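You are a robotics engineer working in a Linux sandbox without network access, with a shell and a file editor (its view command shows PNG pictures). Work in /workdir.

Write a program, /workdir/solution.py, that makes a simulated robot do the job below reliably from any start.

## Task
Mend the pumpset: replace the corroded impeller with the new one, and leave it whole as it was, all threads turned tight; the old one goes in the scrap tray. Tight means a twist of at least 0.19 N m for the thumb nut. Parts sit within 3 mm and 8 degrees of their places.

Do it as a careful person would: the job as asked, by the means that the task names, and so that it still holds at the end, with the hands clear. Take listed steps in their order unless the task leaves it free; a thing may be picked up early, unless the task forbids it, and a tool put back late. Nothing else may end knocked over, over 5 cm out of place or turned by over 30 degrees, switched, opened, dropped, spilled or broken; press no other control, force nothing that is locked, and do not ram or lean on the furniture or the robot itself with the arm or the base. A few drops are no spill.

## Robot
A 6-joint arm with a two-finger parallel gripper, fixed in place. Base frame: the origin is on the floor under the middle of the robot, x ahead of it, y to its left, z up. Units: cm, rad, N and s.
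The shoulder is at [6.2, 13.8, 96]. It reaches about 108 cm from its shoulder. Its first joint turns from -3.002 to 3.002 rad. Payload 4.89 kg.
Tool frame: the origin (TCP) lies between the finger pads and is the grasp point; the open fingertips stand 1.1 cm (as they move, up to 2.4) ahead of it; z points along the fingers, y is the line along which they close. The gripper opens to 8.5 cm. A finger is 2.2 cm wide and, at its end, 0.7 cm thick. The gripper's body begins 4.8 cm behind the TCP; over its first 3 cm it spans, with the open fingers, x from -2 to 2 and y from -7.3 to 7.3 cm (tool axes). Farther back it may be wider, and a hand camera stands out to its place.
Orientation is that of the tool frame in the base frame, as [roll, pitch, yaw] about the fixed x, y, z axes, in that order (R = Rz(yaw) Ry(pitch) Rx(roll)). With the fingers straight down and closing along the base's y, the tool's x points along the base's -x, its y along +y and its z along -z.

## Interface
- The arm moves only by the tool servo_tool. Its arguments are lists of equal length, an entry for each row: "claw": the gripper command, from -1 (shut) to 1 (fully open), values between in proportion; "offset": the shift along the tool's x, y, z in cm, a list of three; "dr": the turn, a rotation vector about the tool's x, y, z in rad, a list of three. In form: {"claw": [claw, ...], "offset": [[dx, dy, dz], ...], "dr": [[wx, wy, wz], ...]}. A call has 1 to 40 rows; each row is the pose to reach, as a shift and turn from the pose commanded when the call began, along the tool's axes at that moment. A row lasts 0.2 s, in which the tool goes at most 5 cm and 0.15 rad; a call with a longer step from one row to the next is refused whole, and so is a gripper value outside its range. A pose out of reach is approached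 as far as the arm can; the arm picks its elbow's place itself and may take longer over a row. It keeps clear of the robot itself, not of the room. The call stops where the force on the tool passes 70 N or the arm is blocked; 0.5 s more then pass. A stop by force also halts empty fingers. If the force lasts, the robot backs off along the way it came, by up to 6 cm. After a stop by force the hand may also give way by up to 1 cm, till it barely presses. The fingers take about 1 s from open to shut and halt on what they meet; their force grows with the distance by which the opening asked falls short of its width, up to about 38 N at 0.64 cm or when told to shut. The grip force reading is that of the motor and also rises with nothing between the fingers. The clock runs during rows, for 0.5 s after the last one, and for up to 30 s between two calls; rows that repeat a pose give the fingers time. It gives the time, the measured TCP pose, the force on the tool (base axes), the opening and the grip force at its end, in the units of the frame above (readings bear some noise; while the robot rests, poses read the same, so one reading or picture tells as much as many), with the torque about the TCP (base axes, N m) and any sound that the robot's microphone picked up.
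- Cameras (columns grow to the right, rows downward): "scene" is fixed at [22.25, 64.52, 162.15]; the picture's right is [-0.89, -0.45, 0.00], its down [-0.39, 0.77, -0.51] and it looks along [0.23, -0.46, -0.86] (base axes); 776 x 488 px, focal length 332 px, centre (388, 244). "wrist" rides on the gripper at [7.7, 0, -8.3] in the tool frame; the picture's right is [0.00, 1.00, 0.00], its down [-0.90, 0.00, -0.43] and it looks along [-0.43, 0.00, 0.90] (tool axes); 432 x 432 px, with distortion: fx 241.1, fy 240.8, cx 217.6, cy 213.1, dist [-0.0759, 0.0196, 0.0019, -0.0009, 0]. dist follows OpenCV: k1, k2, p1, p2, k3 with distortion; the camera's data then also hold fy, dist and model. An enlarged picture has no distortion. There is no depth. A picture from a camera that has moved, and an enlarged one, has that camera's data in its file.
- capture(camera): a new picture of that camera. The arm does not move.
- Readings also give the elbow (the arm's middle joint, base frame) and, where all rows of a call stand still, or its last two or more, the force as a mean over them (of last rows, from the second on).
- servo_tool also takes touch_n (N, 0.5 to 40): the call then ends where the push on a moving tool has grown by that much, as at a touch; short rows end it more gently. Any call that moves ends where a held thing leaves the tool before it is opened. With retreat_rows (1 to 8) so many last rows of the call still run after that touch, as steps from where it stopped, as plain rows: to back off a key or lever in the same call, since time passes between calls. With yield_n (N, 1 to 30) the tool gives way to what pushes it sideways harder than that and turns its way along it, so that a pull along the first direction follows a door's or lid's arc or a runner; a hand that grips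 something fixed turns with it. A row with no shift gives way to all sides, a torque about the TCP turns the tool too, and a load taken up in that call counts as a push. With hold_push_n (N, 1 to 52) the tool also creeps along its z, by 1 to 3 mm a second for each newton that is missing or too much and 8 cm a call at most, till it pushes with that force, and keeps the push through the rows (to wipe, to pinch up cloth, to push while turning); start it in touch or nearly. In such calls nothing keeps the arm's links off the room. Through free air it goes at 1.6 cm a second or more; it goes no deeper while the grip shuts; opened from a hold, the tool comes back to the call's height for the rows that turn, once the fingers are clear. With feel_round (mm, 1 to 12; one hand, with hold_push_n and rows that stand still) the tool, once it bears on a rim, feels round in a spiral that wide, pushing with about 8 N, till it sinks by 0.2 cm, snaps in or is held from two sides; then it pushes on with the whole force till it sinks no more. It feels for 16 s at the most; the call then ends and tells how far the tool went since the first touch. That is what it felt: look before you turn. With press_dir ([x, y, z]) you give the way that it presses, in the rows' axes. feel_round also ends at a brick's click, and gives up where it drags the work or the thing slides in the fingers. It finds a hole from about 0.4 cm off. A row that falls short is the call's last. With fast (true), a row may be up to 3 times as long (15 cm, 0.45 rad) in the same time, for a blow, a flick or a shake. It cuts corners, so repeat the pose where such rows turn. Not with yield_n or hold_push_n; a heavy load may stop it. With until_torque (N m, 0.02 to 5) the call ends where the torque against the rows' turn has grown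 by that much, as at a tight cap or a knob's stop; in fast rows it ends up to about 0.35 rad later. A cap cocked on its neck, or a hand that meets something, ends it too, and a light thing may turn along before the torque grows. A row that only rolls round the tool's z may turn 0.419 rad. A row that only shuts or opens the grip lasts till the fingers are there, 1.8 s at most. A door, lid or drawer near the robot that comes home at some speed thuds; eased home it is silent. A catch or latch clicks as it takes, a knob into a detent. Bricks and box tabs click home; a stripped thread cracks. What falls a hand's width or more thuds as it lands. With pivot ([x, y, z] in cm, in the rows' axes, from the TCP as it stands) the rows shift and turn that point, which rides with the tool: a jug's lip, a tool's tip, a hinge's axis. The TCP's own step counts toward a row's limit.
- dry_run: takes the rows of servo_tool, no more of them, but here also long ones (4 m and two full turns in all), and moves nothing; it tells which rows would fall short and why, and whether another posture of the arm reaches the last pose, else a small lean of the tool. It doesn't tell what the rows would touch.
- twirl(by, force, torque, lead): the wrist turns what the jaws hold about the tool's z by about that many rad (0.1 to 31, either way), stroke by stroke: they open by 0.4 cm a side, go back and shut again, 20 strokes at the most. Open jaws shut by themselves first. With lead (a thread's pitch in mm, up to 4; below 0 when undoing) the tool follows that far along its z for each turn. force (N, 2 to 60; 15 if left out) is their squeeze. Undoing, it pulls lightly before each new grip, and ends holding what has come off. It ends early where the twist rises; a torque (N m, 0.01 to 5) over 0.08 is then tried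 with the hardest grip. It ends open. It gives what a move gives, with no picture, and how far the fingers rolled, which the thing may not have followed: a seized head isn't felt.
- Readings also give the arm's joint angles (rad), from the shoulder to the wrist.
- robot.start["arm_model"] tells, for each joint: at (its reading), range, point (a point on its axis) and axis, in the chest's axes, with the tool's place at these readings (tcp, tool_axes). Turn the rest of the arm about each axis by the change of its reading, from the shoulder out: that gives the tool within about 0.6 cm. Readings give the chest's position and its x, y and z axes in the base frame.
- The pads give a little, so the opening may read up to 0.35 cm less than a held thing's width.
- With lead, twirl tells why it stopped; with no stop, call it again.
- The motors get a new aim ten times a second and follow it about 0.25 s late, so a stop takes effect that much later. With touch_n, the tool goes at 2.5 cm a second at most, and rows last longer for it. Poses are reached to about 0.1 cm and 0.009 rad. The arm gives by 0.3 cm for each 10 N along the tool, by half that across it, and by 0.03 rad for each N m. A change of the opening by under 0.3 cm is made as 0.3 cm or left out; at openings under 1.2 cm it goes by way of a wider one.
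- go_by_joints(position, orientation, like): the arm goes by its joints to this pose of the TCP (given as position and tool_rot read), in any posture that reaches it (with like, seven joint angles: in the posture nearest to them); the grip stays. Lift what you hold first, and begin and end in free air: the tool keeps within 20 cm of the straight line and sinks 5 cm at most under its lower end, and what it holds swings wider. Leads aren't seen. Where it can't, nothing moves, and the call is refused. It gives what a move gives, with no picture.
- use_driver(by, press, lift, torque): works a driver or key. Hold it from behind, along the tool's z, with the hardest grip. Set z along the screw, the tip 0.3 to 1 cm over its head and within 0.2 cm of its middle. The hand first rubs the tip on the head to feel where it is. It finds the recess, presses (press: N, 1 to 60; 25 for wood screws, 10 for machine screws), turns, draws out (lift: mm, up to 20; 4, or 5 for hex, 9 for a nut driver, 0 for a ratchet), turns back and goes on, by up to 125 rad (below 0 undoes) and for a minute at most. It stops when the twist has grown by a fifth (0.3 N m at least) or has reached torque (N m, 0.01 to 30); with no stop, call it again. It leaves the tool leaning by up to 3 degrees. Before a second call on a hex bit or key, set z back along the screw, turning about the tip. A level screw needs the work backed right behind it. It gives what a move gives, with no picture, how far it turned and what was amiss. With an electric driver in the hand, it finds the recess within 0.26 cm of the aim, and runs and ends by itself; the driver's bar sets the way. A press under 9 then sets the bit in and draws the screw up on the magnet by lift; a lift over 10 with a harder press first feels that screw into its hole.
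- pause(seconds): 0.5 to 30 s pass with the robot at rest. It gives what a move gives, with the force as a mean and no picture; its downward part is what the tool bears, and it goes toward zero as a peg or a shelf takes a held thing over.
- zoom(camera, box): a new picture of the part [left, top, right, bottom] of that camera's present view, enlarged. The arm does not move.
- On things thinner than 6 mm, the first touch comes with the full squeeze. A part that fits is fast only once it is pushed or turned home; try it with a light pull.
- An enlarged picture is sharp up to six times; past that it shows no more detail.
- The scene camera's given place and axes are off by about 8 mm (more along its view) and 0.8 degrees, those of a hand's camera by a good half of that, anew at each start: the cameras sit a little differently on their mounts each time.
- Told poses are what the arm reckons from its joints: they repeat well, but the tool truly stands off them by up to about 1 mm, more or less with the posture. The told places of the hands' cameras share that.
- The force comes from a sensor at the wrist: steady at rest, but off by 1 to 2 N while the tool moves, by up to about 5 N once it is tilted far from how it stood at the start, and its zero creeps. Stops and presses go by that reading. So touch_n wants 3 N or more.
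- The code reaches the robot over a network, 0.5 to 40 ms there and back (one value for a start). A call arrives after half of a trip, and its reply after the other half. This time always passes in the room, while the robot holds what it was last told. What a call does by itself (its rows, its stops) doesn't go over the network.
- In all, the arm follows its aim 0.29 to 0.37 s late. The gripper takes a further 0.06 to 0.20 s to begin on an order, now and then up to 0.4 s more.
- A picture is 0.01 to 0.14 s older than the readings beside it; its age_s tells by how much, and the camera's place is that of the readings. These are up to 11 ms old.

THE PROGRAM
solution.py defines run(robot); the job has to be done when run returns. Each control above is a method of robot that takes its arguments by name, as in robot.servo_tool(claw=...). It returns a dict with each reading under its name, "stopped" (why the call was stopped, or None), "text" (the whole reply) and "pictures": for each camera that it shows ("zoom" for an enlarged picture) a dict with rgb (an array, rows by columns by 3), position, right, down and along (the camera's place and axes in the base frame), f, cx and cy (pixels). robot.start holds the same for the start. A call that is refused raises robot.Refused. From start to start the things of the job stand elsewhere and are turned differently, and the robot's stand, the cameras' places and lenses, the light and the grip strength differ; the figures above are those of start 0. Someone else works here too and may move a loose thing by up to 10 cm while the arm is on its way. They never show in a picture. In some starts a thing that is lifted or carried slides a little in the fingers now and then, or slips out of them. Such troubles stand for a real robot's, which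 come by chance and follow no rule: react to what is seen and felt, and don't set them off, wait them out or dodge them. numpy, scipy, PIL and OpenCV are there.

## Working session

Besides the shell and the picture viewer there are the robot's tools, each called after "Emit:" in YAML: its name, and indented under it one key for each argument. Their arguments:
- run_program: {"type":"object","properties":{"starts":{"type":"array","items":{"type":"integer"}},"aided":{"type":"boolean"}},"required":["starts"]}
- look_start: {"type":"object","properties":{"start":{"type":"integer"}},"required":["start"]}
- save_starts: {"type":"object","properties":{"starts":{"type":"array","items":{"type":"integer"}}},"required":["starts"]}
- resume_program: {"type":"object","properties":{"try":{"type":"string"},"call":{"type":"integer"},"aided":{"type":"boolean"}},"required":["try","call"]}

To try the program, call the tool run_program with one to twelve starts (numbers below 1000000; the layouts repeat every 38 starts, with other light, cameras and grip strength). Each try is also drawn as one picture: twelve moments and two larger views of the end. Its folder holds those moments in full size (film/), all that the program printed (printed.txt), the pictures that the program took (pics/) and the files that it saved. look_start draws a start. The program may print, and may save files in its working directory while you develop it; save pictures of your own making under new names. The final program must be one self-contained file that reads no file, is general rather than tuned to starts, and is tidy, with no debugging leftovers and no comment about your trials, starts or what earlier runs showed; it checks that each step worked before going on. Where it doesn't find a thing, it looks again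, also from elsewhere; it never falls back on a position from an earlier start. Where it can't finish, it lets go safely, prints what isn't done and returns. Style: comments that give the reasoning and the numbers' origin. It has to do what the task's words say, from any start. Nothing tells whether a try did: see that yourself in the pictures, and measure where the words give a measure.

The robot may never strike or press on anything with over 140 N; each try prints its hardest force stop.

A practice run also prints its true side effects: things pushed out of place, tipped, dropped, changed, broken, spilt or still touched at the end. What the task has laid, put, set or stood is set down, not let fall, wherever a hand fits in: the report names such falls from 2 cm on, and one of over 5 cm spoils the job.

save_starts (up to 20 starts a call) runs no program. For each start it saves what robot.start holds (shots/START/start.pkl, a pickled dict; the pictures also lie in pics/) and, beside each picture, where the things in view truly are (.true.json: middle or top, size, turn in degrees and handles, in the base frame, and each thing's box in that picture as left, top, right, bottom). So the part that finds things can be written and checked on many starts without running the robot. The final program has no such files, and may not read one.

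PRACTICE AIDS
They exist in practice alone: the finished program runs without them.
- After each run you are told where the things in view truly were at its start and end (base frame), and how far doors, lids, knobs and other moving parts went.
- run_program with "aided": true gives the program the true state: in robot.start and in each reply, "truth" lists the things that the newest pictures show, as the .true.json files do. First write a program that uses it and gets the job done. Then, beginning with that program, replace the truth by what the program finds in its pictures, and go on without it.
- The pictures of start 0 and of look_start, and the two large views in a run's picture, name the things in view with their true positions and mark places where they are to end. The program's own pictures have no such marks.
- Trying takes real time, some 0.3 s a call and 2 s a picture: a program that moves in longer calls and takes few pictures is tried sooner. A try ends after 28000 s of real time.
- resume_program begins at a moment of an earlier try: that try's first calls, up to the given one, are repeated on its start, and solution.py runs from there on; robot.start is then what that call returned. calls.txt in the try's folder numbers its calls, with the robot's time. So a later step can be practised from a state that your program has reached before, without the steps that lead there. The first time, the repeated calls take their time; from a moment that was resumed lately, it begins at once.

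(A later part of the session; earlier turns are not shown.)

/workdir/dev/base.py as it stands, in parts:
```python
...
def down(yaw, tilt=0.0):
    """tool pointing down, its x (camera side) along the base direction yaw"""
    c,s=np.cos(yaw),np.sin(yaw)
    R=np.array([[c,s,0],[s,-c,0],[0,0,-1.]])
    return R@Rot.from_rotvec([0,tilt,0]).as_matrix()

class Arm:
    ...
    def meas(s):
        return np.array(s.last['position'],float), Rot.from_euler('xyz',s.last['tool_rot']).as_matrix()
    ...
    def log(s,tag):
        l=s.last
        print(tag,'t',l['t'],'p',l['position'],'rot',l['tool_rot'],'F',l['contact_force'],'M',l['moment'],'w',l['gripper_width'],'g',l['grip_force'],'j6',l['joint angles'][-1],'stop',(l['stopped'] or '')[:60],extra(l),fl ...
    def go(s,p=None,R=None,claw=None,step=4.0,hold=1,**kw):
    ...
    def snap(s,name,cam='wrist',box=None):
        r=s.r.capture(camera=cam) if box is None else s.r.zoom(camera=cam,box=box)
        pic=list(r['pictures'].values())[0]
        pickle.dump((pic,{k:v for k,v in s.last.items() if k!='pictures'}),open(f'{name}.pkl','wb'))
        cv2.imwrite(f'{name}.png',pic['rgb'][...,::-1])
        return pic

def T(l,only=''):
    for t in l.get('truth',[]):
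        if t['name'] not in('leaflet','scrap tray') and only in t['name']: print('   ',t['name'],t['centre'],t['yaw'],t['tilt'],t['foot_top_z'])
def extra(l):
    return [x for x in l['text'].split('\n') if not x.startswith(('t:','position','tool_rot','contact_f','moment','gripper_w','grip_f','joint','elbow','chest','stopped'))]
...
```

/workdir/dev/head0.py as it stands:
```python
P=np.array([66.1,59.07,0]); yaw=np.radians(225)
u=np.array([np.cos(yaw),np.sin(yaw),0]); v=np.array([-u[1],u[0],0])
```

View /workdir/dev/m.jpg

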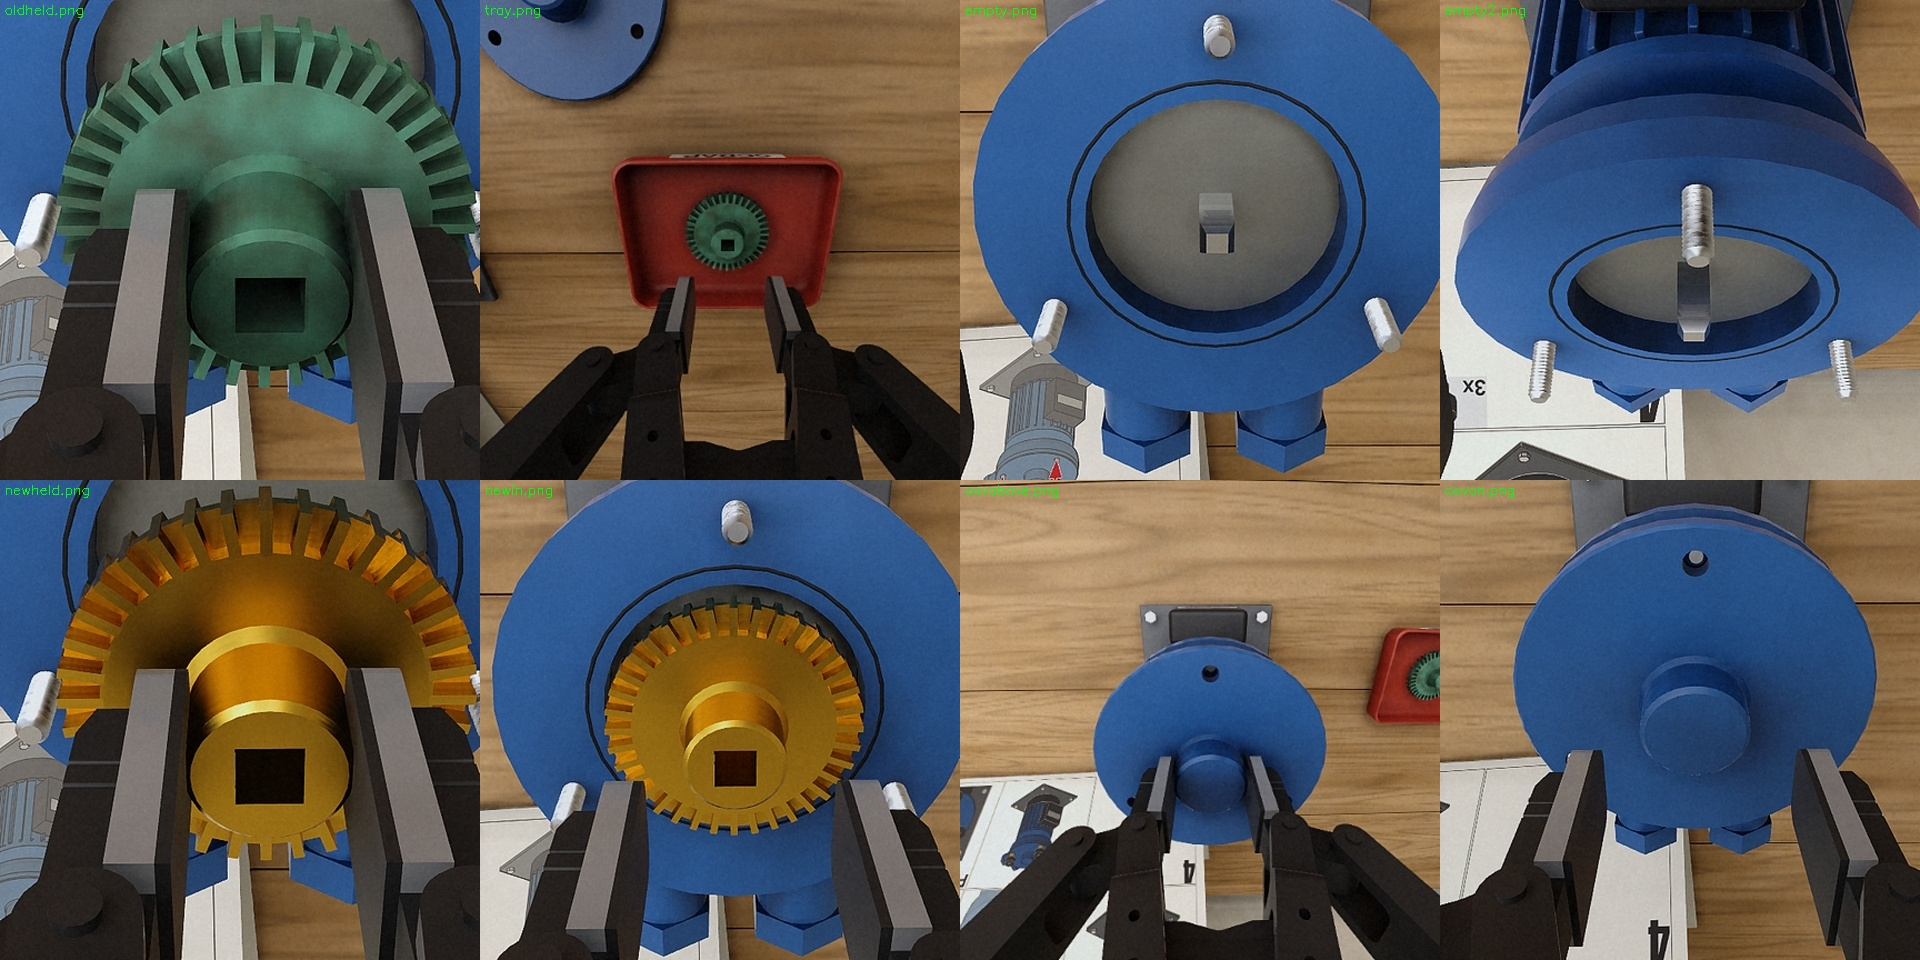

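```bash
cd /workdir; cat dev/base.py dev/head0.py > solution.py; cat >> solution.py <<'E'
def run(robot):
    a=Arm(robot); a.claw=-1; a.p=P+Z*93.85; a.R=down(yaw)
    for i in range(12):
        a.go(a.p-Z*0.2,step=0.1,hold=2); a.log('push')
        if a.last['contact_force'][2]>50: break
    T(robot.capture(camera='wrist'),'new')
    a.snap('pushed',box=[158,200,278,320])
    a.go(a.p+Z*0.7,step=0.3); a.log('back')
    a.go(claw=-0.2,hold=2); a.go(P+Z*97); a.snap('newin',box=[138,148,298,308]);T(robot.capture(camera='wrist'),'new')
    S=np.array([43.45,61.8,0])
    a.go(S+Z*97,claw=0.1); a.go(S+Z*80); a.go(S+Z*77.35,step=1);  a.go(claw=-1,hold=2); a.log('grip')
    a.go(S+Z*98); a.go(P+Z*98); a.go(P+Z*96); a.snap('covabove');T(robot.capture(camera='wrist'),'cover')
    a.go(P+Z*93,step=0.2,touch_n=8); a.log('insert');T(robot.capture(camera='wrist'),'cover')
    a.go(claw=0.1,hold=2); a.go(P+Z*98); a.snap('covon',box=[108,128,324,344]);T(robot.capture(camera='wrist'),'cover')
    S=np.array([44.92,46.32,0]); N=np.array([62.8,55.75,0])
    a.go(S+Z*98,claw=-0.1); a.go(S+Z*80); a.go(S+Z*77.4,step=1);  a.go(claw=-1,hold=2); a.log('grip')
    a.go(S+Z*98); a.go(N+Z*98); a.go(N+Z*96);T(robot.capture(camera='wrist'),'nut')
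    a.go(N+Z*94,step=0.1,touch_n=4); a.log('insert');T(robot.capture(camera='wrist'),'nut')
    for i in range(5):
        a.last=robot.twirl(by=12.5,force=20,lead=1.0,torque=0.25); a.log('tw'); T(robot.capture(camera='wrist'),'nut')
        if a.last['stopped']: break
E
```

```text
(no output)
```

Emit:
resume_program:
  try: "007_start0"
  call: 116
  aided: true

```text
start 0: the program ran to its end; ended at 926 s after 52 calls; force stops 0; side effects: none; picture: runs/008_start0/film.png
truly, at the start (base frame, cm): new impeller middle [59.9, 38.3, 75.2], turned 145.0 degrees; pump cover middle [66.1, 59.1, 91.4], turned -45.0 degrees; thumb nut middle [62.8, 55.7, 92.1], turned -45.0 degrees; thumb nut middle [70.6, 57.9, 92.1], turned -45.0 degrees; thumb nut middle [64.9, 63.6, 92.1], turned -45.0 degrees; scrap tray top [47.3, 78.5, 74.4], turned -45.0 degrees
truly, at the end (base frame, cm): pump cover middle [66.1, 59.1, 91.4], turned -45.0 degrees; thumb nut middle [62.8, 55.7, 92.1], turned -130.0 degrees; thumb nut middle [39.8, 51.3, 75.2], turned -119.0 degrees; thumb nut middle [35.0, 56.2, 75.2], turned -123.0 degrees; corroded impeller middle [47.3, 78.5, 75.6], turned -45.0 degrees; scrap tray top [47.3, 78.5, 74.4], turned -45.0 degrees; scrap tray middle [47.3, 78.5, 75.2], turned -45.0 degrees; leaflet middle [98.2, 61.6, 87.3], turned -41.0 degrees
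03, -2.353] F [-0.2, 0.0, -1.5] M [0.13, 0.09, 0.01] w 3.29 g 38.0 j6 -0.171 stop stopped in row 16: the force on the tool changed by as much  []
    pump cover [66.1, 59.1, 91.4] -45.0 0 [90.2, 92.6]
    pump cover [66.1, 59.1, 91.4] -45.0 0 [90.2, 92.5]
grip t 746.8 p [44.88, 46.33, 77.37] rot [3.142, -0.003, -2.353] F [0.0, 0.0, 0.9] M [0.03, -0.04, 0.0] w 2.55 g 37.8 j6 -0.14 stop  ['mean force: [-0.04, -0.05, 0.68]']
    thumb nut [62.8, 55.7, 93.8] -125.0 0 [92.6, 95.0]
    thumb nut [39.8, 51.3, 75.2] -119.0 0 [74.0, 76.4]
    thumb nut [35.0, 56.2, 75.2] -123.0 0 [74.0, 76.4]
insert t 755.0 p [62.76, 55.75, 94.88] rot [3.141, -0.002, -2.355] F [-0.4, 0.1, 0.7] M [0.03, -0.09, 0.0] w 2.55 g 38.2 j6 -0.18 stop stopped in row 13: the force on the tool changed by as much  []
    thumb nut [62.8, 55.7, 92.7] -125.0 0 [91.5, 93.9]
    thumb nut [39.8, 51.3, 75.2] -119.0 0 [74.0, 76.4]
    thumb nut [35.0, 56.2, 75.2] -123.0 0 [74.0, 76.4]
tw t 806.3 p [62.75, 55.7, 94.76] rot [3.131, -0.005, -2.291] F [-0.2, 0.2, 0.4] M [-0.02, -0.06, -0.01] w 3.84 g 0.0 j6 -0.246 stop  ['mean force: [-0.38, 0.27, 0.42]', 'fingers rolled: 12.497', 'strokes: 6']
    thumb nut [62.8, 55.7, 92.5] -120.0 0 [91.3, 93.7]
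    thumb nut [39.8, 51.3, 75.2] -119.0 0 [74.0, 76.4]
    thumb nut [35.0, 56.2, 75.2] -123.0 0 [74.0, 76.4]
tw t 859.3 p [62.78, 55.77, 94.49] rot [3.135, -0.009, -2.218] F [-0.5, 0.1, 0.1] M [-0.02, -0.11, -0.01] w 3.8 g 0.1 j6 -0.318 stop  ['mean force: [-0.3, 0.13, 0.12]', 'fingers rolled: 12.497', 'strokes: 6']
    thumb nut [62.8, 55.7, 92.3] -107.0 0 [91.1, 93.5]
    thumb nut [39.8, 51.3, 75.2] -119.0 0 [74.0, 76.4]
    thumb nut [35.0, 56.2, 75.2] -123.0 0 [74.0, 76.4]
tw t 912.6 p [62.79, 55.76, 94.3] rot [3.124, -0.016, -2.161] F [-0.3, 0.2, 0.8] M [-0.04, -0.09, 0.01] w 3.73 g 0.1 j6 -0.379 stop  ['mean force: [-0.18, 0.11, 0.51]', 'fingers rolled: 12.497', 'strokes: 6']
    thumb nut [62.8, 55.7, 92.1] -102.0 0 [90.9, 93.3]
    thumb nut [39.8, 51.3, 75.2] -119.0 0 [74.0, 76.4]
    thumb nut [35.0, 56.2, 75.2] -123.0 0 [74.0, 76.4]
tw t 925.6 p [62.78, 55.76, 94.29] rot [3.133, -0.018, -2.648] F [-0.1, 0.2, 0.0] M [-0.03, -0.06, 0.0] w 3.61 g 0.0 j6 0.11 stop the twist at the wrist rose to the torque asked for ['mean force: [-0.06, 0.27, 0.02]', 'fingers rolled: 0.332', 'strokes: 2']
    thumb nut [62.8, 55.7, 92.1] -130.0 0 [90.9, 93.3]
    thumb nut [39.8, 51.3, 75.2] -119.0 0 [74.0, 76.4]
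    thumb nut [35.0, 56.2, 75.2] -123.0 0 [74.0, 76.4]
```

```bash
cd /workdir/runs/008_start0; grep -v -E "\[39.8|\[35.0" printed.txt | sed 's/rot \[[^]]*\]//' | cut -c1-220
```

```text
push t 697.8 p [66.17, 59.14, 93.92]  F [-0.5, -0.4, 7.9] M [0.03, -0.04, 0.01] w 2.21 g 38.0 j6 -0.171 stop  ['mean force: [-0.47, -0.33, 7.93]']
push t 699.4 p [66.18, 59.14, 93.89]  F [-1.0, -0.8, 10.9] M [0.01, -0.03, 0.01] w 2.21 g 37.7 j6 -0.171 stop  ['mean force: [-0.92, -0.69, 10.79]']
push t 701.0 p [66.14, 59.14, 93.75]  F [1.1, 0.8, 11.2] M [0.04, -0.08, 0.01] w 2.21 g 37.5 j6 -0.171 stop  ['mean force: [1.18, 0.68, 11.23]']
push t 702.6 p [66.13, 59.14, 93.71]  F [0.8, 0.5, 14.5] M [0.01, -0.08, 0.02] w 2.21 g 37.7 j6 -0.171 stop  ['mean force: [0.7, 0.42, 14.52]']
push t 704.2 p [66.19, 59.17, 93.55]  F [-1.0, -0.6, 15.0] M [-0.01, -0.04, 0.01] w 2.21 g 37.8 j6 -0.171 stop  ['mean force: [-0.82, -0.61, 15.01]']
push t 705.8 p [66.14, 59.15, 93.37]  F [0.6, 0.3, 15.0] M [0.01, -0.06, 0.01] w 2.21 g 37.6 j6 -0.171 stop  ['mean force: [0.73, 0.2, 15.13]']
push t 707.5 p [66.16, 59.15, 93.11]  F [0.4, 0.3, 15.1] M [0.03, -0.1, 0.01] w 2.21 g 37.6 j6 -0.171 stop  ['mean force: [0.53, 0.19, 14.89]']
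push t 709.1 p [66.19, 59.16, 92.94]  F [0.9, -0.1, 15.0] M [0.08, -0.02, 0.01] w 2.21 g 37.7 j6 -0.171 stop  ['mean force: [0.45, -0.03, 15.02]']
push t 710.7 p [66.15, 59.15, 92.81]  F [0.9, 0.4, 17.4] M [0.0, -0.01, 0.0] w 2.21 g 38.5 j6 -0.171 stop  ['mean force: [0.89, 0.29, 17.3]']
push t 712.3 p [66.15, 59.16, 92.81]  F [-2.1, -1.7, 19.7] M [-0.03, 0.02, 0.0] w 2.21 g 37.6 j6 -0.171 stop  ['mean force: [-2.21, -1.88, 19.86]']
push t 713.9 p [66.15, 59.16, 92.77]  F [0.3, -0.2, 23.0] M [0.01, 0.02, 0.0] w 2.21 g 37.6 j6 -0.171 stop  ['mean force: [-0.68, -0.6, 22.91]']
push t 715.5 p [66.15, 59.16, 92.66]  F [0.0, -0.2, 23.7] M [0.02, -0.03, 0.01] w 2.21 g 37.5 j6 -0.171 stop  ['mean force: [0.13, -0.03, 23.81]']
    new impeller [66.1, 59.1, 90.4] 136.0 0 [89.2, 91.6]
back t 717.0 p [66.15, 59.16, 92.66]  F [1.6, 0.7, 12.0] M [0.04, -0.1, -0.03] w 2.21 g 37.7 j6 -0.171 stop  []
    new impeller [66.1, 59.1, 90.4] 136.0 0 [89.2, 91.6]
grip t 727.9 p [43.48, 61.78, 77.12]  F [-0.8, -1.1, 1.5] M [-0.17, -0.3, -0.04] w 3.29 g 37.1 j6 0.051 stop  ['mean force: [-0.38, -0.38, 0.52]']
    pump cover [66.1, 59.0, 93.8] -45.0 0 [92.7, 95.0]
insert t 736.8 p [66.15, 59.13, 93.32]  F [-0.2, 0.0, -1.5] M [0.13, 0.09, 0.01] w 3.29 g 38.0 j6 -0.171 stop stopped in row 16: the force on the tool changed by as much  []
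    pump cover [66.1, 59.1, 91.4] -45.0 0 [90.2, 92.6]
    pump cover [66.1, 59.1, 91.4] -45.0 0 [90.2, 92.5]
grip t 746.8 p [44.88, 46.33, 77.37]  F [0.0, 0.0, 0.9] M [0.03, -0.04, 0.0] w 2.55 g 37.8 j6 -0.14 stop  ['mean force: [-0.04, -0.05, 0.68]']
    thumb nut [62.8, 55.7, 93.8] -125.0 0 [92.6, 95.0]
insert t 755.0 p [62.76, 55.75, 94.88]  F [-0.4, 0.1, 0.7] M [0.03, -0.09, 0.0] w 2.55 g 38.2 j6 -0.18 stop stopped in row 13: the force on the tool changed by as much  []
    thumb nut [62.8, 55.7, 92.7] -125.0 0 [91.5, 93.9]
tw t 806.3 p [62.75, 55.7, 94.76]  F [-0.2, 0.2, 0.4] M [-0.02, -0.06, -0.01] w 3.84 g 0.0 j6 -0.246 stop  ['mean force: [-0.38, 0.27, 0.42]', 'fingers rolled: 12.497', 'strokes: 6']
    thumb nut [62.8, 55.7, 92.5] -120.0 0 [91.3, 93.7]
tw t 859.3 p [62.78, 55.77, 94.49]  F [-0.5, 0.1, 0.1] M [-0.02, -0.11, -0.01] w 3.8 g 0.1 j6 -0.318 stop  ['mean force: [-0.3, 0.13, 0.12]', 'fingers rolled: 12.497', 'strokes: 6']
    thumb nut [62.8, 55.7, 92.3] -107.0 0 [91.1, 93.5]
tw t 912.6 p [62.79, 55.76, 94.3]  F [-0.3, 0.2, 0.8] M [-0.04, -0.09, 0.01] w 3.73 g 0.1 j6 -0.379 stop  ['mean force: [-0.18, 0.11, 0.51]', 'fingers rolled: 12.497', 'strokes: 6']
    thumb nut [62.8, 55.7, 92.1] -102.0 0 [90.9, 93.3]
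tw t 925.6 p [62.78, 55.76, 94.29]  F [-0.1, 0.2, 0.0] M [-0.03, -0.06, 0.0] w 3.61 g 0.0 j6 0.11 stop the twist at the wrist rose to the torque asked for ['mean force: [-0.06, 0.27, 0.02]', 'fingers rolled: 0.332', 'str
    thumb nut [62.8, 55.7, 92.1] -130.0 0 [90.9, 93.3]
```

```bash
cd /workdir; grep -n twirl runs/008_start0/calls.txt | head -2; cat dev/base.py dev/head0.py > solution.py; cat >> solution.py <<'E'
def run(robot):
    a=Arm(robot); a.claw=-1; N=np.array([62.8,55.75,0]); a.R=down(yaw); a.p=N+Z*a.p[2]
    def roll(ang,dz=0,rate=0.41,claws=(),**kw):
        n=int(np.ceil(abs(ang)/rate)); k=len(claws)
        if k: a.claw=claws[-1]
        a.last=robot.servo_tool(claw=list(claws)+[a.claw]*n,offset=[[0,0,0]]*k+[[0,0,dz*(i+1)/n] for i in range(n)],dr=[[0,0,0]]*k+[[0,0,ang*(i+1)/n] for i in range(n)],**kw)
        a.log('roll %.2f'%ang)
    try:
        roll(1.0,0.016)
    except robot.Refused as e:
        print('refused',e); roll(1.0)
    roll(1.8)
    tot=2.8
    for i in range(5):
        roll(-5.4,claws=[-0.15]); roll(5.4,dz=0.086,claws=[-1],until_torque=0.1,fast=False); tot+=5.4
    T(robot.capture(camera='wrist'),'nut')
    roll(-5.4,claws=[-0.15]); roll(5.4,dz=0.086,claws=[-1],until_torque=0.1);
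    roll(-5.4,claws=[-0.15]); roll(4.5,rate=0.15,claws=[-1],until_torque=0.08);T(robot.capture(camera='wrist'),'nut')
    roll(-2,claws=[-0.15]); roll(0.01,claws=[-1])
    for i in range(25):
        roll(0.08,rate=0.04)
        if i%4==0: T(robot.capture(camera='wrist'),'nut')
E
```

```text
3:3 71.9 s twirl
5:5 144.7 s twirl
```

```bash
cd /workdir; tail -12 runs/008_start0/calls.txt
```

```text
157 751.9 s servo_tool
158 751.9 s capture
159 755.0 s servo_tool
160 755.0 s capture
161 806.3 s twirl
162 806.3 s capture
163 859.3 s twirl
164 859.4 s capture
165 912.6 s twirl
166 912.6 s capture
167 925.6 s twirl
168 925.6 s capture
```

Emit:
resume_program:
  try: "008_start0"
  call: 160
  aided: true

```text
start 0: the program ran to its end; ended at 852 s after 52 calls; force stops 0; side effects: sparepump nut0 is still touched; picture: runs/009_start0/film.png
truly, at the start (base frame, cm): new impeller middle [59.9, 38.3, 75.2], turned 145.0 degrees; pump cover middle [66.1, 59.1, 91.4], turned -45.0 degrees; thumb nut middle [62.8, 55.7, 92.1], turned -45.0 degrees; thumb nut middle [70.6, 57.9, 92.1], turned -45.0 degrees; thumb nut middle [64.9, 63.6, 92.1], turned -45.0 degrees; scrap tray top [47.3, 78.5, 74.4], turned -45.0 degrees
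truly, at the end (base frame, cm): pump cover middle [66.1, 59.1, 91.4], turned -45.0 degrees; thumb nut middle [62.8, 55.7, 92.1], turned -161.0 degrees; thumb nut middle [39.8, 51.3, 75.2], turned -119.0 degrees; thumb nut middle [35.0, 56.2, 75.2], turned -123.0 degrees; corroded impeller middle [47.3, 78.5, 75.6], turned -45.0 degrees; scrap tray top [47.3, 78.5, 74.4], turned -45.0 degrees; scrap tray middle [47.3, 78.5, 75.2], turned -45.0 degrees; leaflet middle [98.2, 61.6, 87.3], turned -41.0 degrees
 55.79, 94.28] rot [-3.142, 0.002, -1.183] F [-0.4, 0.4, 0.7] M [-0.1, -0.05, 0.34] w 2.6 g 37.7 j6 -1.351 stop  []
    thumb nut [62.8, 55.7, 92.1] -158.0 0 [90.9, 93.3]
    thumb nut [39.8, 51.3, 75.2] -119.0 0 [74.0, 76.4]
    thumb nut [35.0, 56.2, 75.2] -123.0 0 [74.0, 76.4]
roll 0.08 t 840.7 p [62.76, 55.79, 94.28] rot [3.142, 0.002, -1.267] F [0.5, 0.0, 0.3] M [0.13, -0.18, 0.23] w 2.6 g 38.1 j6 -1.269 stop  []
roll 0.08 t 841.8 p [62.76, 55.8, 94.28] rot [-3.141, 0.002, -1.349] F [-0.1, 0.3, 0.5] M [-0.05, -0.04, 0.21] w 2.55 g 37.5 j6 -1.185 stop  []
roll 0.08 t 842.8 p [62.76, 55.81, 94.28] rot [-3.142, 0.001, -1.431] F [-0.4, -0.7, 0.8] M [0.0, 0.05, 0.1] w 2.53 g 37.2 j6 -1.103 stop  []
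roll 0.08 t 843.8 p [62.77, 55.77, 94.28] rot [-3.141, 0.004, -1.513] F [-1.4, 1.5, 0.2] M [0.11, -0.24, -0.1] w 2.44 g 37.6 j6 -1.023 stop  []
    thumb nut [62.8, 55.7, 92.1] -158.0 0 [90.9, 93.3]
    thumb nut [39.8, 51.3, 75.2] -119.0 0 [74.0, 76.4]
    thumb nut [35.0, 56.2, 75.2] -123.0 0 [74.0, 76.4]
roll 0.08 t 844.8 p [62.76, 55.76, 94.28] rot [-3.14, -0.004, -1.583] F [-0.8, 0.1, 0.4] M [-0.04, -0.21, 0.41] w 2.39 g 38.2 j6 -0.949 stop  []
roll 0.08 t 845.8 p [62.76, 55.79, 94.28] rot [-3.14, -0.004, -1.656] F [0.2, 0.6, 1.2] M [0.12, 0.17, 0.58] w 2.44 g 37.8 j6 -0.876 stop  []
roll 0.08 t 846.9 p [62.77, 55.79, 94.27] rot [-3.142, -0.003, -1.738] F [-0.7, 0.1, 1.4] M [-0.12, -0.17, 0.56] w 2.53 g 37.9 j6 -0.796 stop  []
roll 0.08 t 847.9 p [62.77, 55.8, 94.27] rot [3.142, -0.004, -1.817] F [0.3, 0.2, 0.8] M [-0.09, -0.01, 0.48] w 2.55 g 37.4 j6 -0.716 stop  []
    thumb nut [62.8, 55.7, 92.1] -160.0 0 [90.9, 93.3]
    thumb nut [39.8, 51.3, 75.2] -119.0 0 [74.0, 76.4]
    thumb nut [35.0, 56.2, 75.2] -123.0 0 [74.0, 76.4]
roll 0.08 t 848.9 p [62.78, 55.81, 94.27] rot [-3.141, -0.003, -1.899] F [-0.2, -0.1, 0.6] M [-0.12, -0.18, 0.44] w 2.55 g 38.2 j6 -0.635 stop  []
roll 0.08 t 849.9 p [62.78, 55.81, 94.26] rot [3.141, -0.004, -1.983] F [-0.6, 0.0, 0.2] M [-0.16, -0.27, 0.34] w 2.6 g 37.6 j6 -0.55 stop  []
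roll 0.08 t 851.0 p [62.77, 55.78, 94.26] rot [3.142, -0.002, -2.065] F [1.4, 0.7, 0.3] M [-0.07, -0.21, 0.29] w 2.6 g 37.7 j6 -0.469 stop  []
roll 0.08 t 852.0 p [62.77, 55.78, 94.26] rot [-3.141, -0.002, -2.15] F [0.1, -0.3, 0.2] M [0.01, -0.03, 0.22] w 2.55 g 38.0 j6 -0.382 stop  []
    thumb nut [62.8, 55.7, 92.1] -161.0 0 [90.9, 93.3]
    thumb nut [39.8, 51.3, 75.2] -119.0 0 [74.0, 76.4]
    thumb nut [35.0, 56.2, 75.2] -123.0 0 [74.0, 76.4]
```

```bash
cd /workdir/runs/009_start0; grep -v -E "\[39.8|\[35.0" printed.txt | sed 's/ g [0-9.]* / /; s/stopped in row//' | cut -c1-190
```

```text
roll 1.00 t 756.3 p [62.78, 55.75, 94.84] rot [3.141, -0.002, 2.93] F [0.4, -0.5, 0.1] M [0.04, 0.01, 0.01] w 2.55 j6 0.817 stop  []
roll 1.80 t 757.9 p [62.77, 55.75, 94.81] rot [-3.141, -0.002, 1.133] F [0.0, 0.2, 0.2] M [-0.03, -0.03, 0.03] w 2.55 j6 2.616 stop  []
roll -5.40 t 761.9 p [62.78, 55.77, 94.81] rot [-3.138, 0.005, 0.248] F [-0.7, -0.2, 0.4] M [0.03, -0.13, 0.0] w 3.61 j6 -2.784 stop  []
roll 5.40 t 767.3 p [62.74, 55.77, 94.72] rot [-3.14, 0.0, 1.131] F [-0.3, -0.1, 0.2] M [0.01, -0.1, 0.01] w 2.48 j6 2.618 stop  []
roll -5.40 t 771.3 p [62.77, 55.72, 94.73] rot [3.138, 0.003, 0.253] F [0.2, 0.0, 0.0] M [0.01, 0.0, 0.0] w 3.63 j6 -2.787 stop  []
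roll 5.40 t 776.1 p [62.74, 55.77, 94.67] rot [3.14, 0.0, 1.131] F [-0.4, 0.8, 0.0] M [-0.04, -0.08, 0.01] w 2.39 j6 2.618 stop  []
roll -5.40 t 780.0 p [62.77, 55.72, 94.66] rot [3.138, 0.001, 0.247] F [-0.2, -0.3, 0.3] M [0.04, -0.07, -0.01] w 3.61 j6 -2.782 stop  []
roll 5.40 t 784.8 p [62.74, 55.79, 94.58] rot [3.136, 0.0, 1.133] F [-0.3, -0.1, 0.2] M [0.01, -0.09, 0.0] w 2.44 j6 2.618 stop  []
roll -5.40 t 788.8 p [62.76, 55.76, 94.58] rot [3.14, -0.002, 0.248] F [0.0, 0.1, -0.1] M [-0.02, -0.04, 0.0] w 3.63 j6 -2.782 stop  []
roll 5.40 t 793.2 p [62.77, 55.77, 94.51] rot [3.141, -0.002, 1.129] F [0.2, -0.1, 0.2] M [0.01, -0.03, 0.02] w 2.53 j6 2.62 stop  []
roll -5.40 t 797.2 p [62.79, 55.73, 94.5] rot [3.14, 0.006, 0.247] F [-0.2, -0.2, 0.3] M [0.04, -0.07, 0.0] w 3.61 j6 -2.784 stop  []
roll 5.40 t 802.6 p [62.77, 55.77, 94.43] rot [3.14, 0.002, 1.133] F [-0.3, -0.3, 0.2] M [0.04, -0.09, -0.01] w 2.55 j6 2.618 stop  []
    thumb nut [62.8, 55.7, 92.2] -34.0 0 [91.0, 93.4]
roll -5.40 t 806.8 p [62.79, 55.73, 94.41] rot [3.14, 0.002, 0.246] F [0.0, -0.2, 0.2] M [0.02, -0.04, -0.01] w 3.63 j6 -2.78 stop  []
roll 5.40 t 812.4 p [62.77, 55.78, 94.31] rot [-3.141, 0.002, 1.127] F [0.1, -0.1, 0.2] M [0.01, -0.04, -0.01] w 2.6 j6 2.621 stop  []
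roll -5.40 t 816.6 p [62.78, 55.73, 94.33] rot [3.142, 0.0, 0.246] F [-0.1, 0.3, 0.4] M [-0.05, -0.06, -0.01] w 3.56 j6 -2.782 stop  []
roll 4.50 t 822.9 p [62.76, 55.76, 94.31] rot [-3.14, 0.0, -2.147] F [1.1, -0.1, 0.1] M [0.06, -0.09, -0.11] w 2.6 j6 -0.387 stop  19: the torque grew by the amount asked; the  []
    thumb nut [62.8, 55.7, 92.1] -120.0 0 [90.9, 93.3]
roll -2.00 t 824.9 p [62.75, 55.76, 94.31] rot [-3.141, 0.0, -0.141] F [-0.3, 0.1, 0.3] M [-0.01, -0.09, 0.0] w 3.56 j6 -2.393 stop  []
roll 0.01 t 826.4 p [62.76, 55.77, 94.31] rot [3.142, 0.0, -0.152] F [-1.3, -1.4, 1.4] M [0.38, -0.06, 0.13] w 2.39 j6 -2.382 stop  []
roll 0.08 t 827.4 p [62.75, 55.77, 94.31] rot [3.142, 0.0, -0.234] F [0.2, 0.9, 0.1] M [-0.37, 0.11, 0.14] w 2.39 j6 -2.3 stop  []
    thumb nut [62.8, 55.7, 92.1] -125.0 0 [90.9, 93.3]
roll 0.08 t 828.4 p [62.76, 55.77, 94.31] rot [-3.141, 0.0, -0.312] F [-1.4, -1.3, 1.9] M [-0.02, 0.09, 0.22] w 2.39 j6 -2.222 stop  []
roll 0.08 t 829.4 p [62.76, 55.77, 94.31] rot [-3.142, 0.0, -0.384] F [0.8, 0.5, 0.1] M [-0.21, 0.05, 0.3] w 2.39 j6 -2.15 stop  []
roll 0.08 t 830.5 p [62.76, 55.77, 94.31] rot [-3.141, 0.0, -0.463] F [-1.7, -1.4, 2.4] M [0.08, 0.02, 0.4] w 2.39 j6 -2.072 stop  []
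roll 0.08 t 831.5 p [62.76, 55.77, 94.31] rot [3.141, 0.0, -0.543] F [1.1, 0.6, 0.1] M [0.16, -0.25, 0.47] w 2.39 j6 -1.991 stop  []
    thumb nut [62.8, 55.7, 92.1] -142.0 0 [90.9, 93.3]
roll 0.08 t 832.5 p [62.76, 55.77, 94.31] rot [3.141, 0.0, -0.622] F [2.3, 0.8, 0.0] M [-0.04, 0.13, 0.55] w 2.44 j6 -1.913 stop  []
roll 0.08 t 833.5 p [62.76, 55.77, 94.3] rot [-3.142, 0.0, -0.695] F [0.1, -0.3, -0.2] M [0.09, -0.27, 0.63] w 2.44 j6 -1.84 stop  []
roll 0.08 t 834.6 p [62.75, 55.78, 94.3] rot [3.141, 0.0, -0.775] F [-1.1, -0.9, 1.6] M [-0.16, 0.11, 0.66] w 2.44 j6 -1.759 stop  []
roll 0.08 t 835.6 p [62.75, 55.79, 94.3] rot [-3.142, 0.0, -0.853] F [-0.8, -0.4, 0.5] M [0.08, -0.25, 0.61] w 2.48 j6 -1.681 stop  []
    thumb nut [62.8, 55.7, 92.1] -156.0 0 [90.9, 93.3]
roll 0.08 t 836.6 p [62.74, 55.8, 94.29] rot [3.142, 0.0, -0.941] F [-0.6, 0.2, 0.5] M [-0.16, 0.15, 0.47] w 2.53 j6 -1.593 stop  []
roll 0.08 t 837.6 p [62.75, 55.78, 94.29] rot [3.141, 0.002, -1.019] F [-1.2, 2.3, 1.0] M [-0.09, 0.12, 0.45] w 2.55 j6 -1.515 stop  []
roll 0.08 t 838.7 p [62.76, 55.77, 94.28] rot [-3.142, 0.002, -1.101] F [-0.5, -0.6, 0.0] M [0.14, -0.24, 0.36] w 2.6 j6 -1.433 stop  []
roll 0.08 t 839.7 p [62.76, 55.79, 94.28] rot [-3.142, 0.002, -1.183] F [-0.4, 0.4, 0.7] M [-0.1, -0.05, 0.34] w 2.6 j6 -1.351 stop  []
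    thumb nut [62.8, 55.7, 92.1] -158.0 0 [90.9, 93.3]
roll 0.08 t 840.7 p [62.76, 55.79, 94.28] rot [3.142, 0.002, -1.267] F [0.5, 0.0, 0.3] M [0.13, -0.18, 0.23] w 2.6 j6 -1.269 stop  []
roll 0.08 t 841.8 p [62.76, 55.8, 94.28] rot [-3.141, 0.002, -1.349] F [-0.1, 0.3, 0.5] M [-0.05, -0.04, 0.21] w 2.55 j6 -1.185 stop  []
roll 0.08 t 842.8 p [62.76, 55.81, 94.28] rot [-3.142, 0.001, -1.431] F [-0.4, -0.7, 0.8] M [0.0, 0.05, 0.1] w 2.53 j6 -1.103 stop  []
roll 0.08 t 843.8 p [62.77, 55.77, 94.28] rot [-3.141, 0.004, -1.513] F [-1.4, 1.5, 0.2] M [0.11, -0.24, -0.1] w 2.44 j6 -1.023 stop  []
    thumb nut [62.8, 55.7, 92.1] -158.0 0 [90.9, 93.3]
roll 0.08 t 844.8 p [62.76, 55.76, 94.28] rot [-3.14, -0.004, -1.583] F [-0.8, 0.1, 0.4] M [-0.04, -0.21, 0.41] w 2.39 j6 -0.949 stop  []
roll 0.08 t 845.8 p [62.76, 55.79, 94.28] rot [-3.14, -0.004, -1.656] F [0.2, 0.6, 1.2] M [0.12, 0.17, 0.58] w 2.44 j6 -0.876 stop  []
roll 0.08 t 846.9 p [62.77, 55.79, 94.27] rot [-3.142, -0.003, -1.738] F [-0.7, 0.1, 1.4] M [-0.12, -0.17, 0.56] w 2.53 j6 -0.796 stop  []
roll 0.08 t 847.9 p [62.77, 55.8, 94.27] rot [3.142, -0.004, -1.817] F [0.3, 0.2, 0.8] M [-0.09, -0.01, 0.48] w 2.55 j6 -0.716 stop  []
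    thumb nut [62.8, 55.7, 92.1] -160.0 0 [90.9, 93.3]
roll 0.08 t 848.9 p [62.78, 55.81, 94.27] rot [-3.141, -0.003, -1.899] F [-0.2, -0.1, 0.6] M [-0.12, -0.18, 0.44] w 2.55 j6 -0.635 stop  []
roll 0.08 t 849.9 p [62.78, 55.81, 94.26] rot [3.141, -0.004, -1.983] F [-0.6, 0.0, 0.2] M [-0.16, -0.27, 0.34] w 2.6 j6 -0.55 stop  []
roll 0.08 t 851.0 p [62.77, 55.78, 94.26] rot [3.142, -0.002, -2.065] F [1.4, 0.7, 0.3] M [-0.07, -0.21, 0.29] w 2.6 j6 -0.469 stop  []
roll 0.08 t 852.0 p [62.77, 55.78, 94.26] rot [-3.141, -0.002, -2.15] F [0.1, -0.3, 0.2] M [0.01, -0.03, 0.22] w 2.55 j6 -0.382 stop  []
    thumb nut [62.8, 55.7, 92.1] -161.0 0 [90.9, 93.3]
```

```bash
cd /workdir; cat dev/base.py > solution.py; cat >> solution.py <<'E'
def get(l,name):
    return [t for t in l.get('truth',[]) if t['name']==name]
def run(robot):
    a=Arm(robot)
    P=np.array(get(robot.start,'pump cover')[0]['centre']); P[2]=0
    I=np.array(get(robot.start,'new impeller')[0]['centre']); I[2]=0
    d=P-[6,0,0]; r=np.linalg.norm(d); ang=np.arctan2(d[1],d[0])-np.arcsin(12.8/r)
    e=np.array([np.cos(ang),np.sin(ang),0]); s=np.array([-e[1],e[0],0]); yaw=ang+np.pi
    tr={}
    def note(l):
        for t in l.get('truth',[]): tr[t['name']+str(t.get('centre',t.get('top')))]=t
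    def cap(name,box=None):
        r=robot.capture(camera='wrist') if box is None else robot.zoom(camera='wrist',box=box)
        pic=list(r['pictures'].values())[0]; note(r)
        pickle.dump((pic,{k:v for k,v in a.last.items() if k!='pictures'},r.get('truth')),open(f'{name}.pkl','wb'))
    a.go(P-e*14+s*14+Z*114,down(yaw),hold=2); cap('ovL')
    a.go(P-e*14-s*16+Z*114,down(yaw),hold=2); cap('ovR')
    a.go(P-e*6+Z*106,down(yaw),hold=2); cap('hi',[118,90,318,290])
    a.go(P+Z*99,down(yaw),hold=2)
    for k,dy in enumerate([0,1.4,2.8,0,-1.4,-2.8]):
        a.go(P+Z*99,down(yaw+dy),hold=2)
        if k!=3: cap(f'cal{k}',[108,130,328,350])
    a.go(P+Z*99,down(yaw))
    pickle.dump(tr,open('truth.pkl','wb'))
    I=np.array(get(a.last,'new impeller')[0]['centre']) if get(a.last,'new impeller') else I; I[2]=0
    dI=I-P
    if np.linalg.norm(I-[6,0,0])>86: return
    away=np.arctan2(dI[1],dI[0]); dy=(away-yaw+np.pi)%(2*np.pi)-np.pi
    if dI@e>0: dy=np.clip(dy,-.8,.8) if abs(dI@s)>12 else dy
    dy=np.clip(dy,-2.5,2.5)
    R=down(yaw+dy)
    a.go(I+Z*99,R,claw=0); a.go(I+Z*86,hold=2); cap('impA'); 
    t=get(a.last,'new impeller'); print('before',I,t and t[0]['centre'])
    if t: I=np.array(t[0]['centre']); I[2]=0
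    a.go(I+Z*82,hold=2,touch_n=8); cap('impB',[138,138,298,298])
    a.go(I+Z*77.5,step=1,touch_n=8); a.go(claw=-1,hold=2); a.log('grip'); cap('held',[148,180,288,320])
    def rel(tag):
        t=get(a.last,'new impeller'); p,R=a.meas()
        print(tag,a.last['t'],'w',a.last['gripper_width'],'Fz',a.last['contact_force'][2],t and (np.round(R.T@(np.array(t[0]['centre'])-p),2),t[0]['tilt'],t[0]['centre']),(a.last['stopped'] or ''),extra(a.last))
    rel('0')
    a.go(I+Z*98); rel('up')
    for k in range(3):
        a.go(P-e*22+s*10+Z*98,down(yaw)); rel('a'); a.go(P-e*22+s*10+Z*82); rel('b');a.go(P-e*22+s*10+Z*98); rel('b'); a.go(P-e*20-s*12+Z*98); rel('c')
    cap('held2',[148,180,288,320]); rel('end')
E
```

```text
(no output)
```

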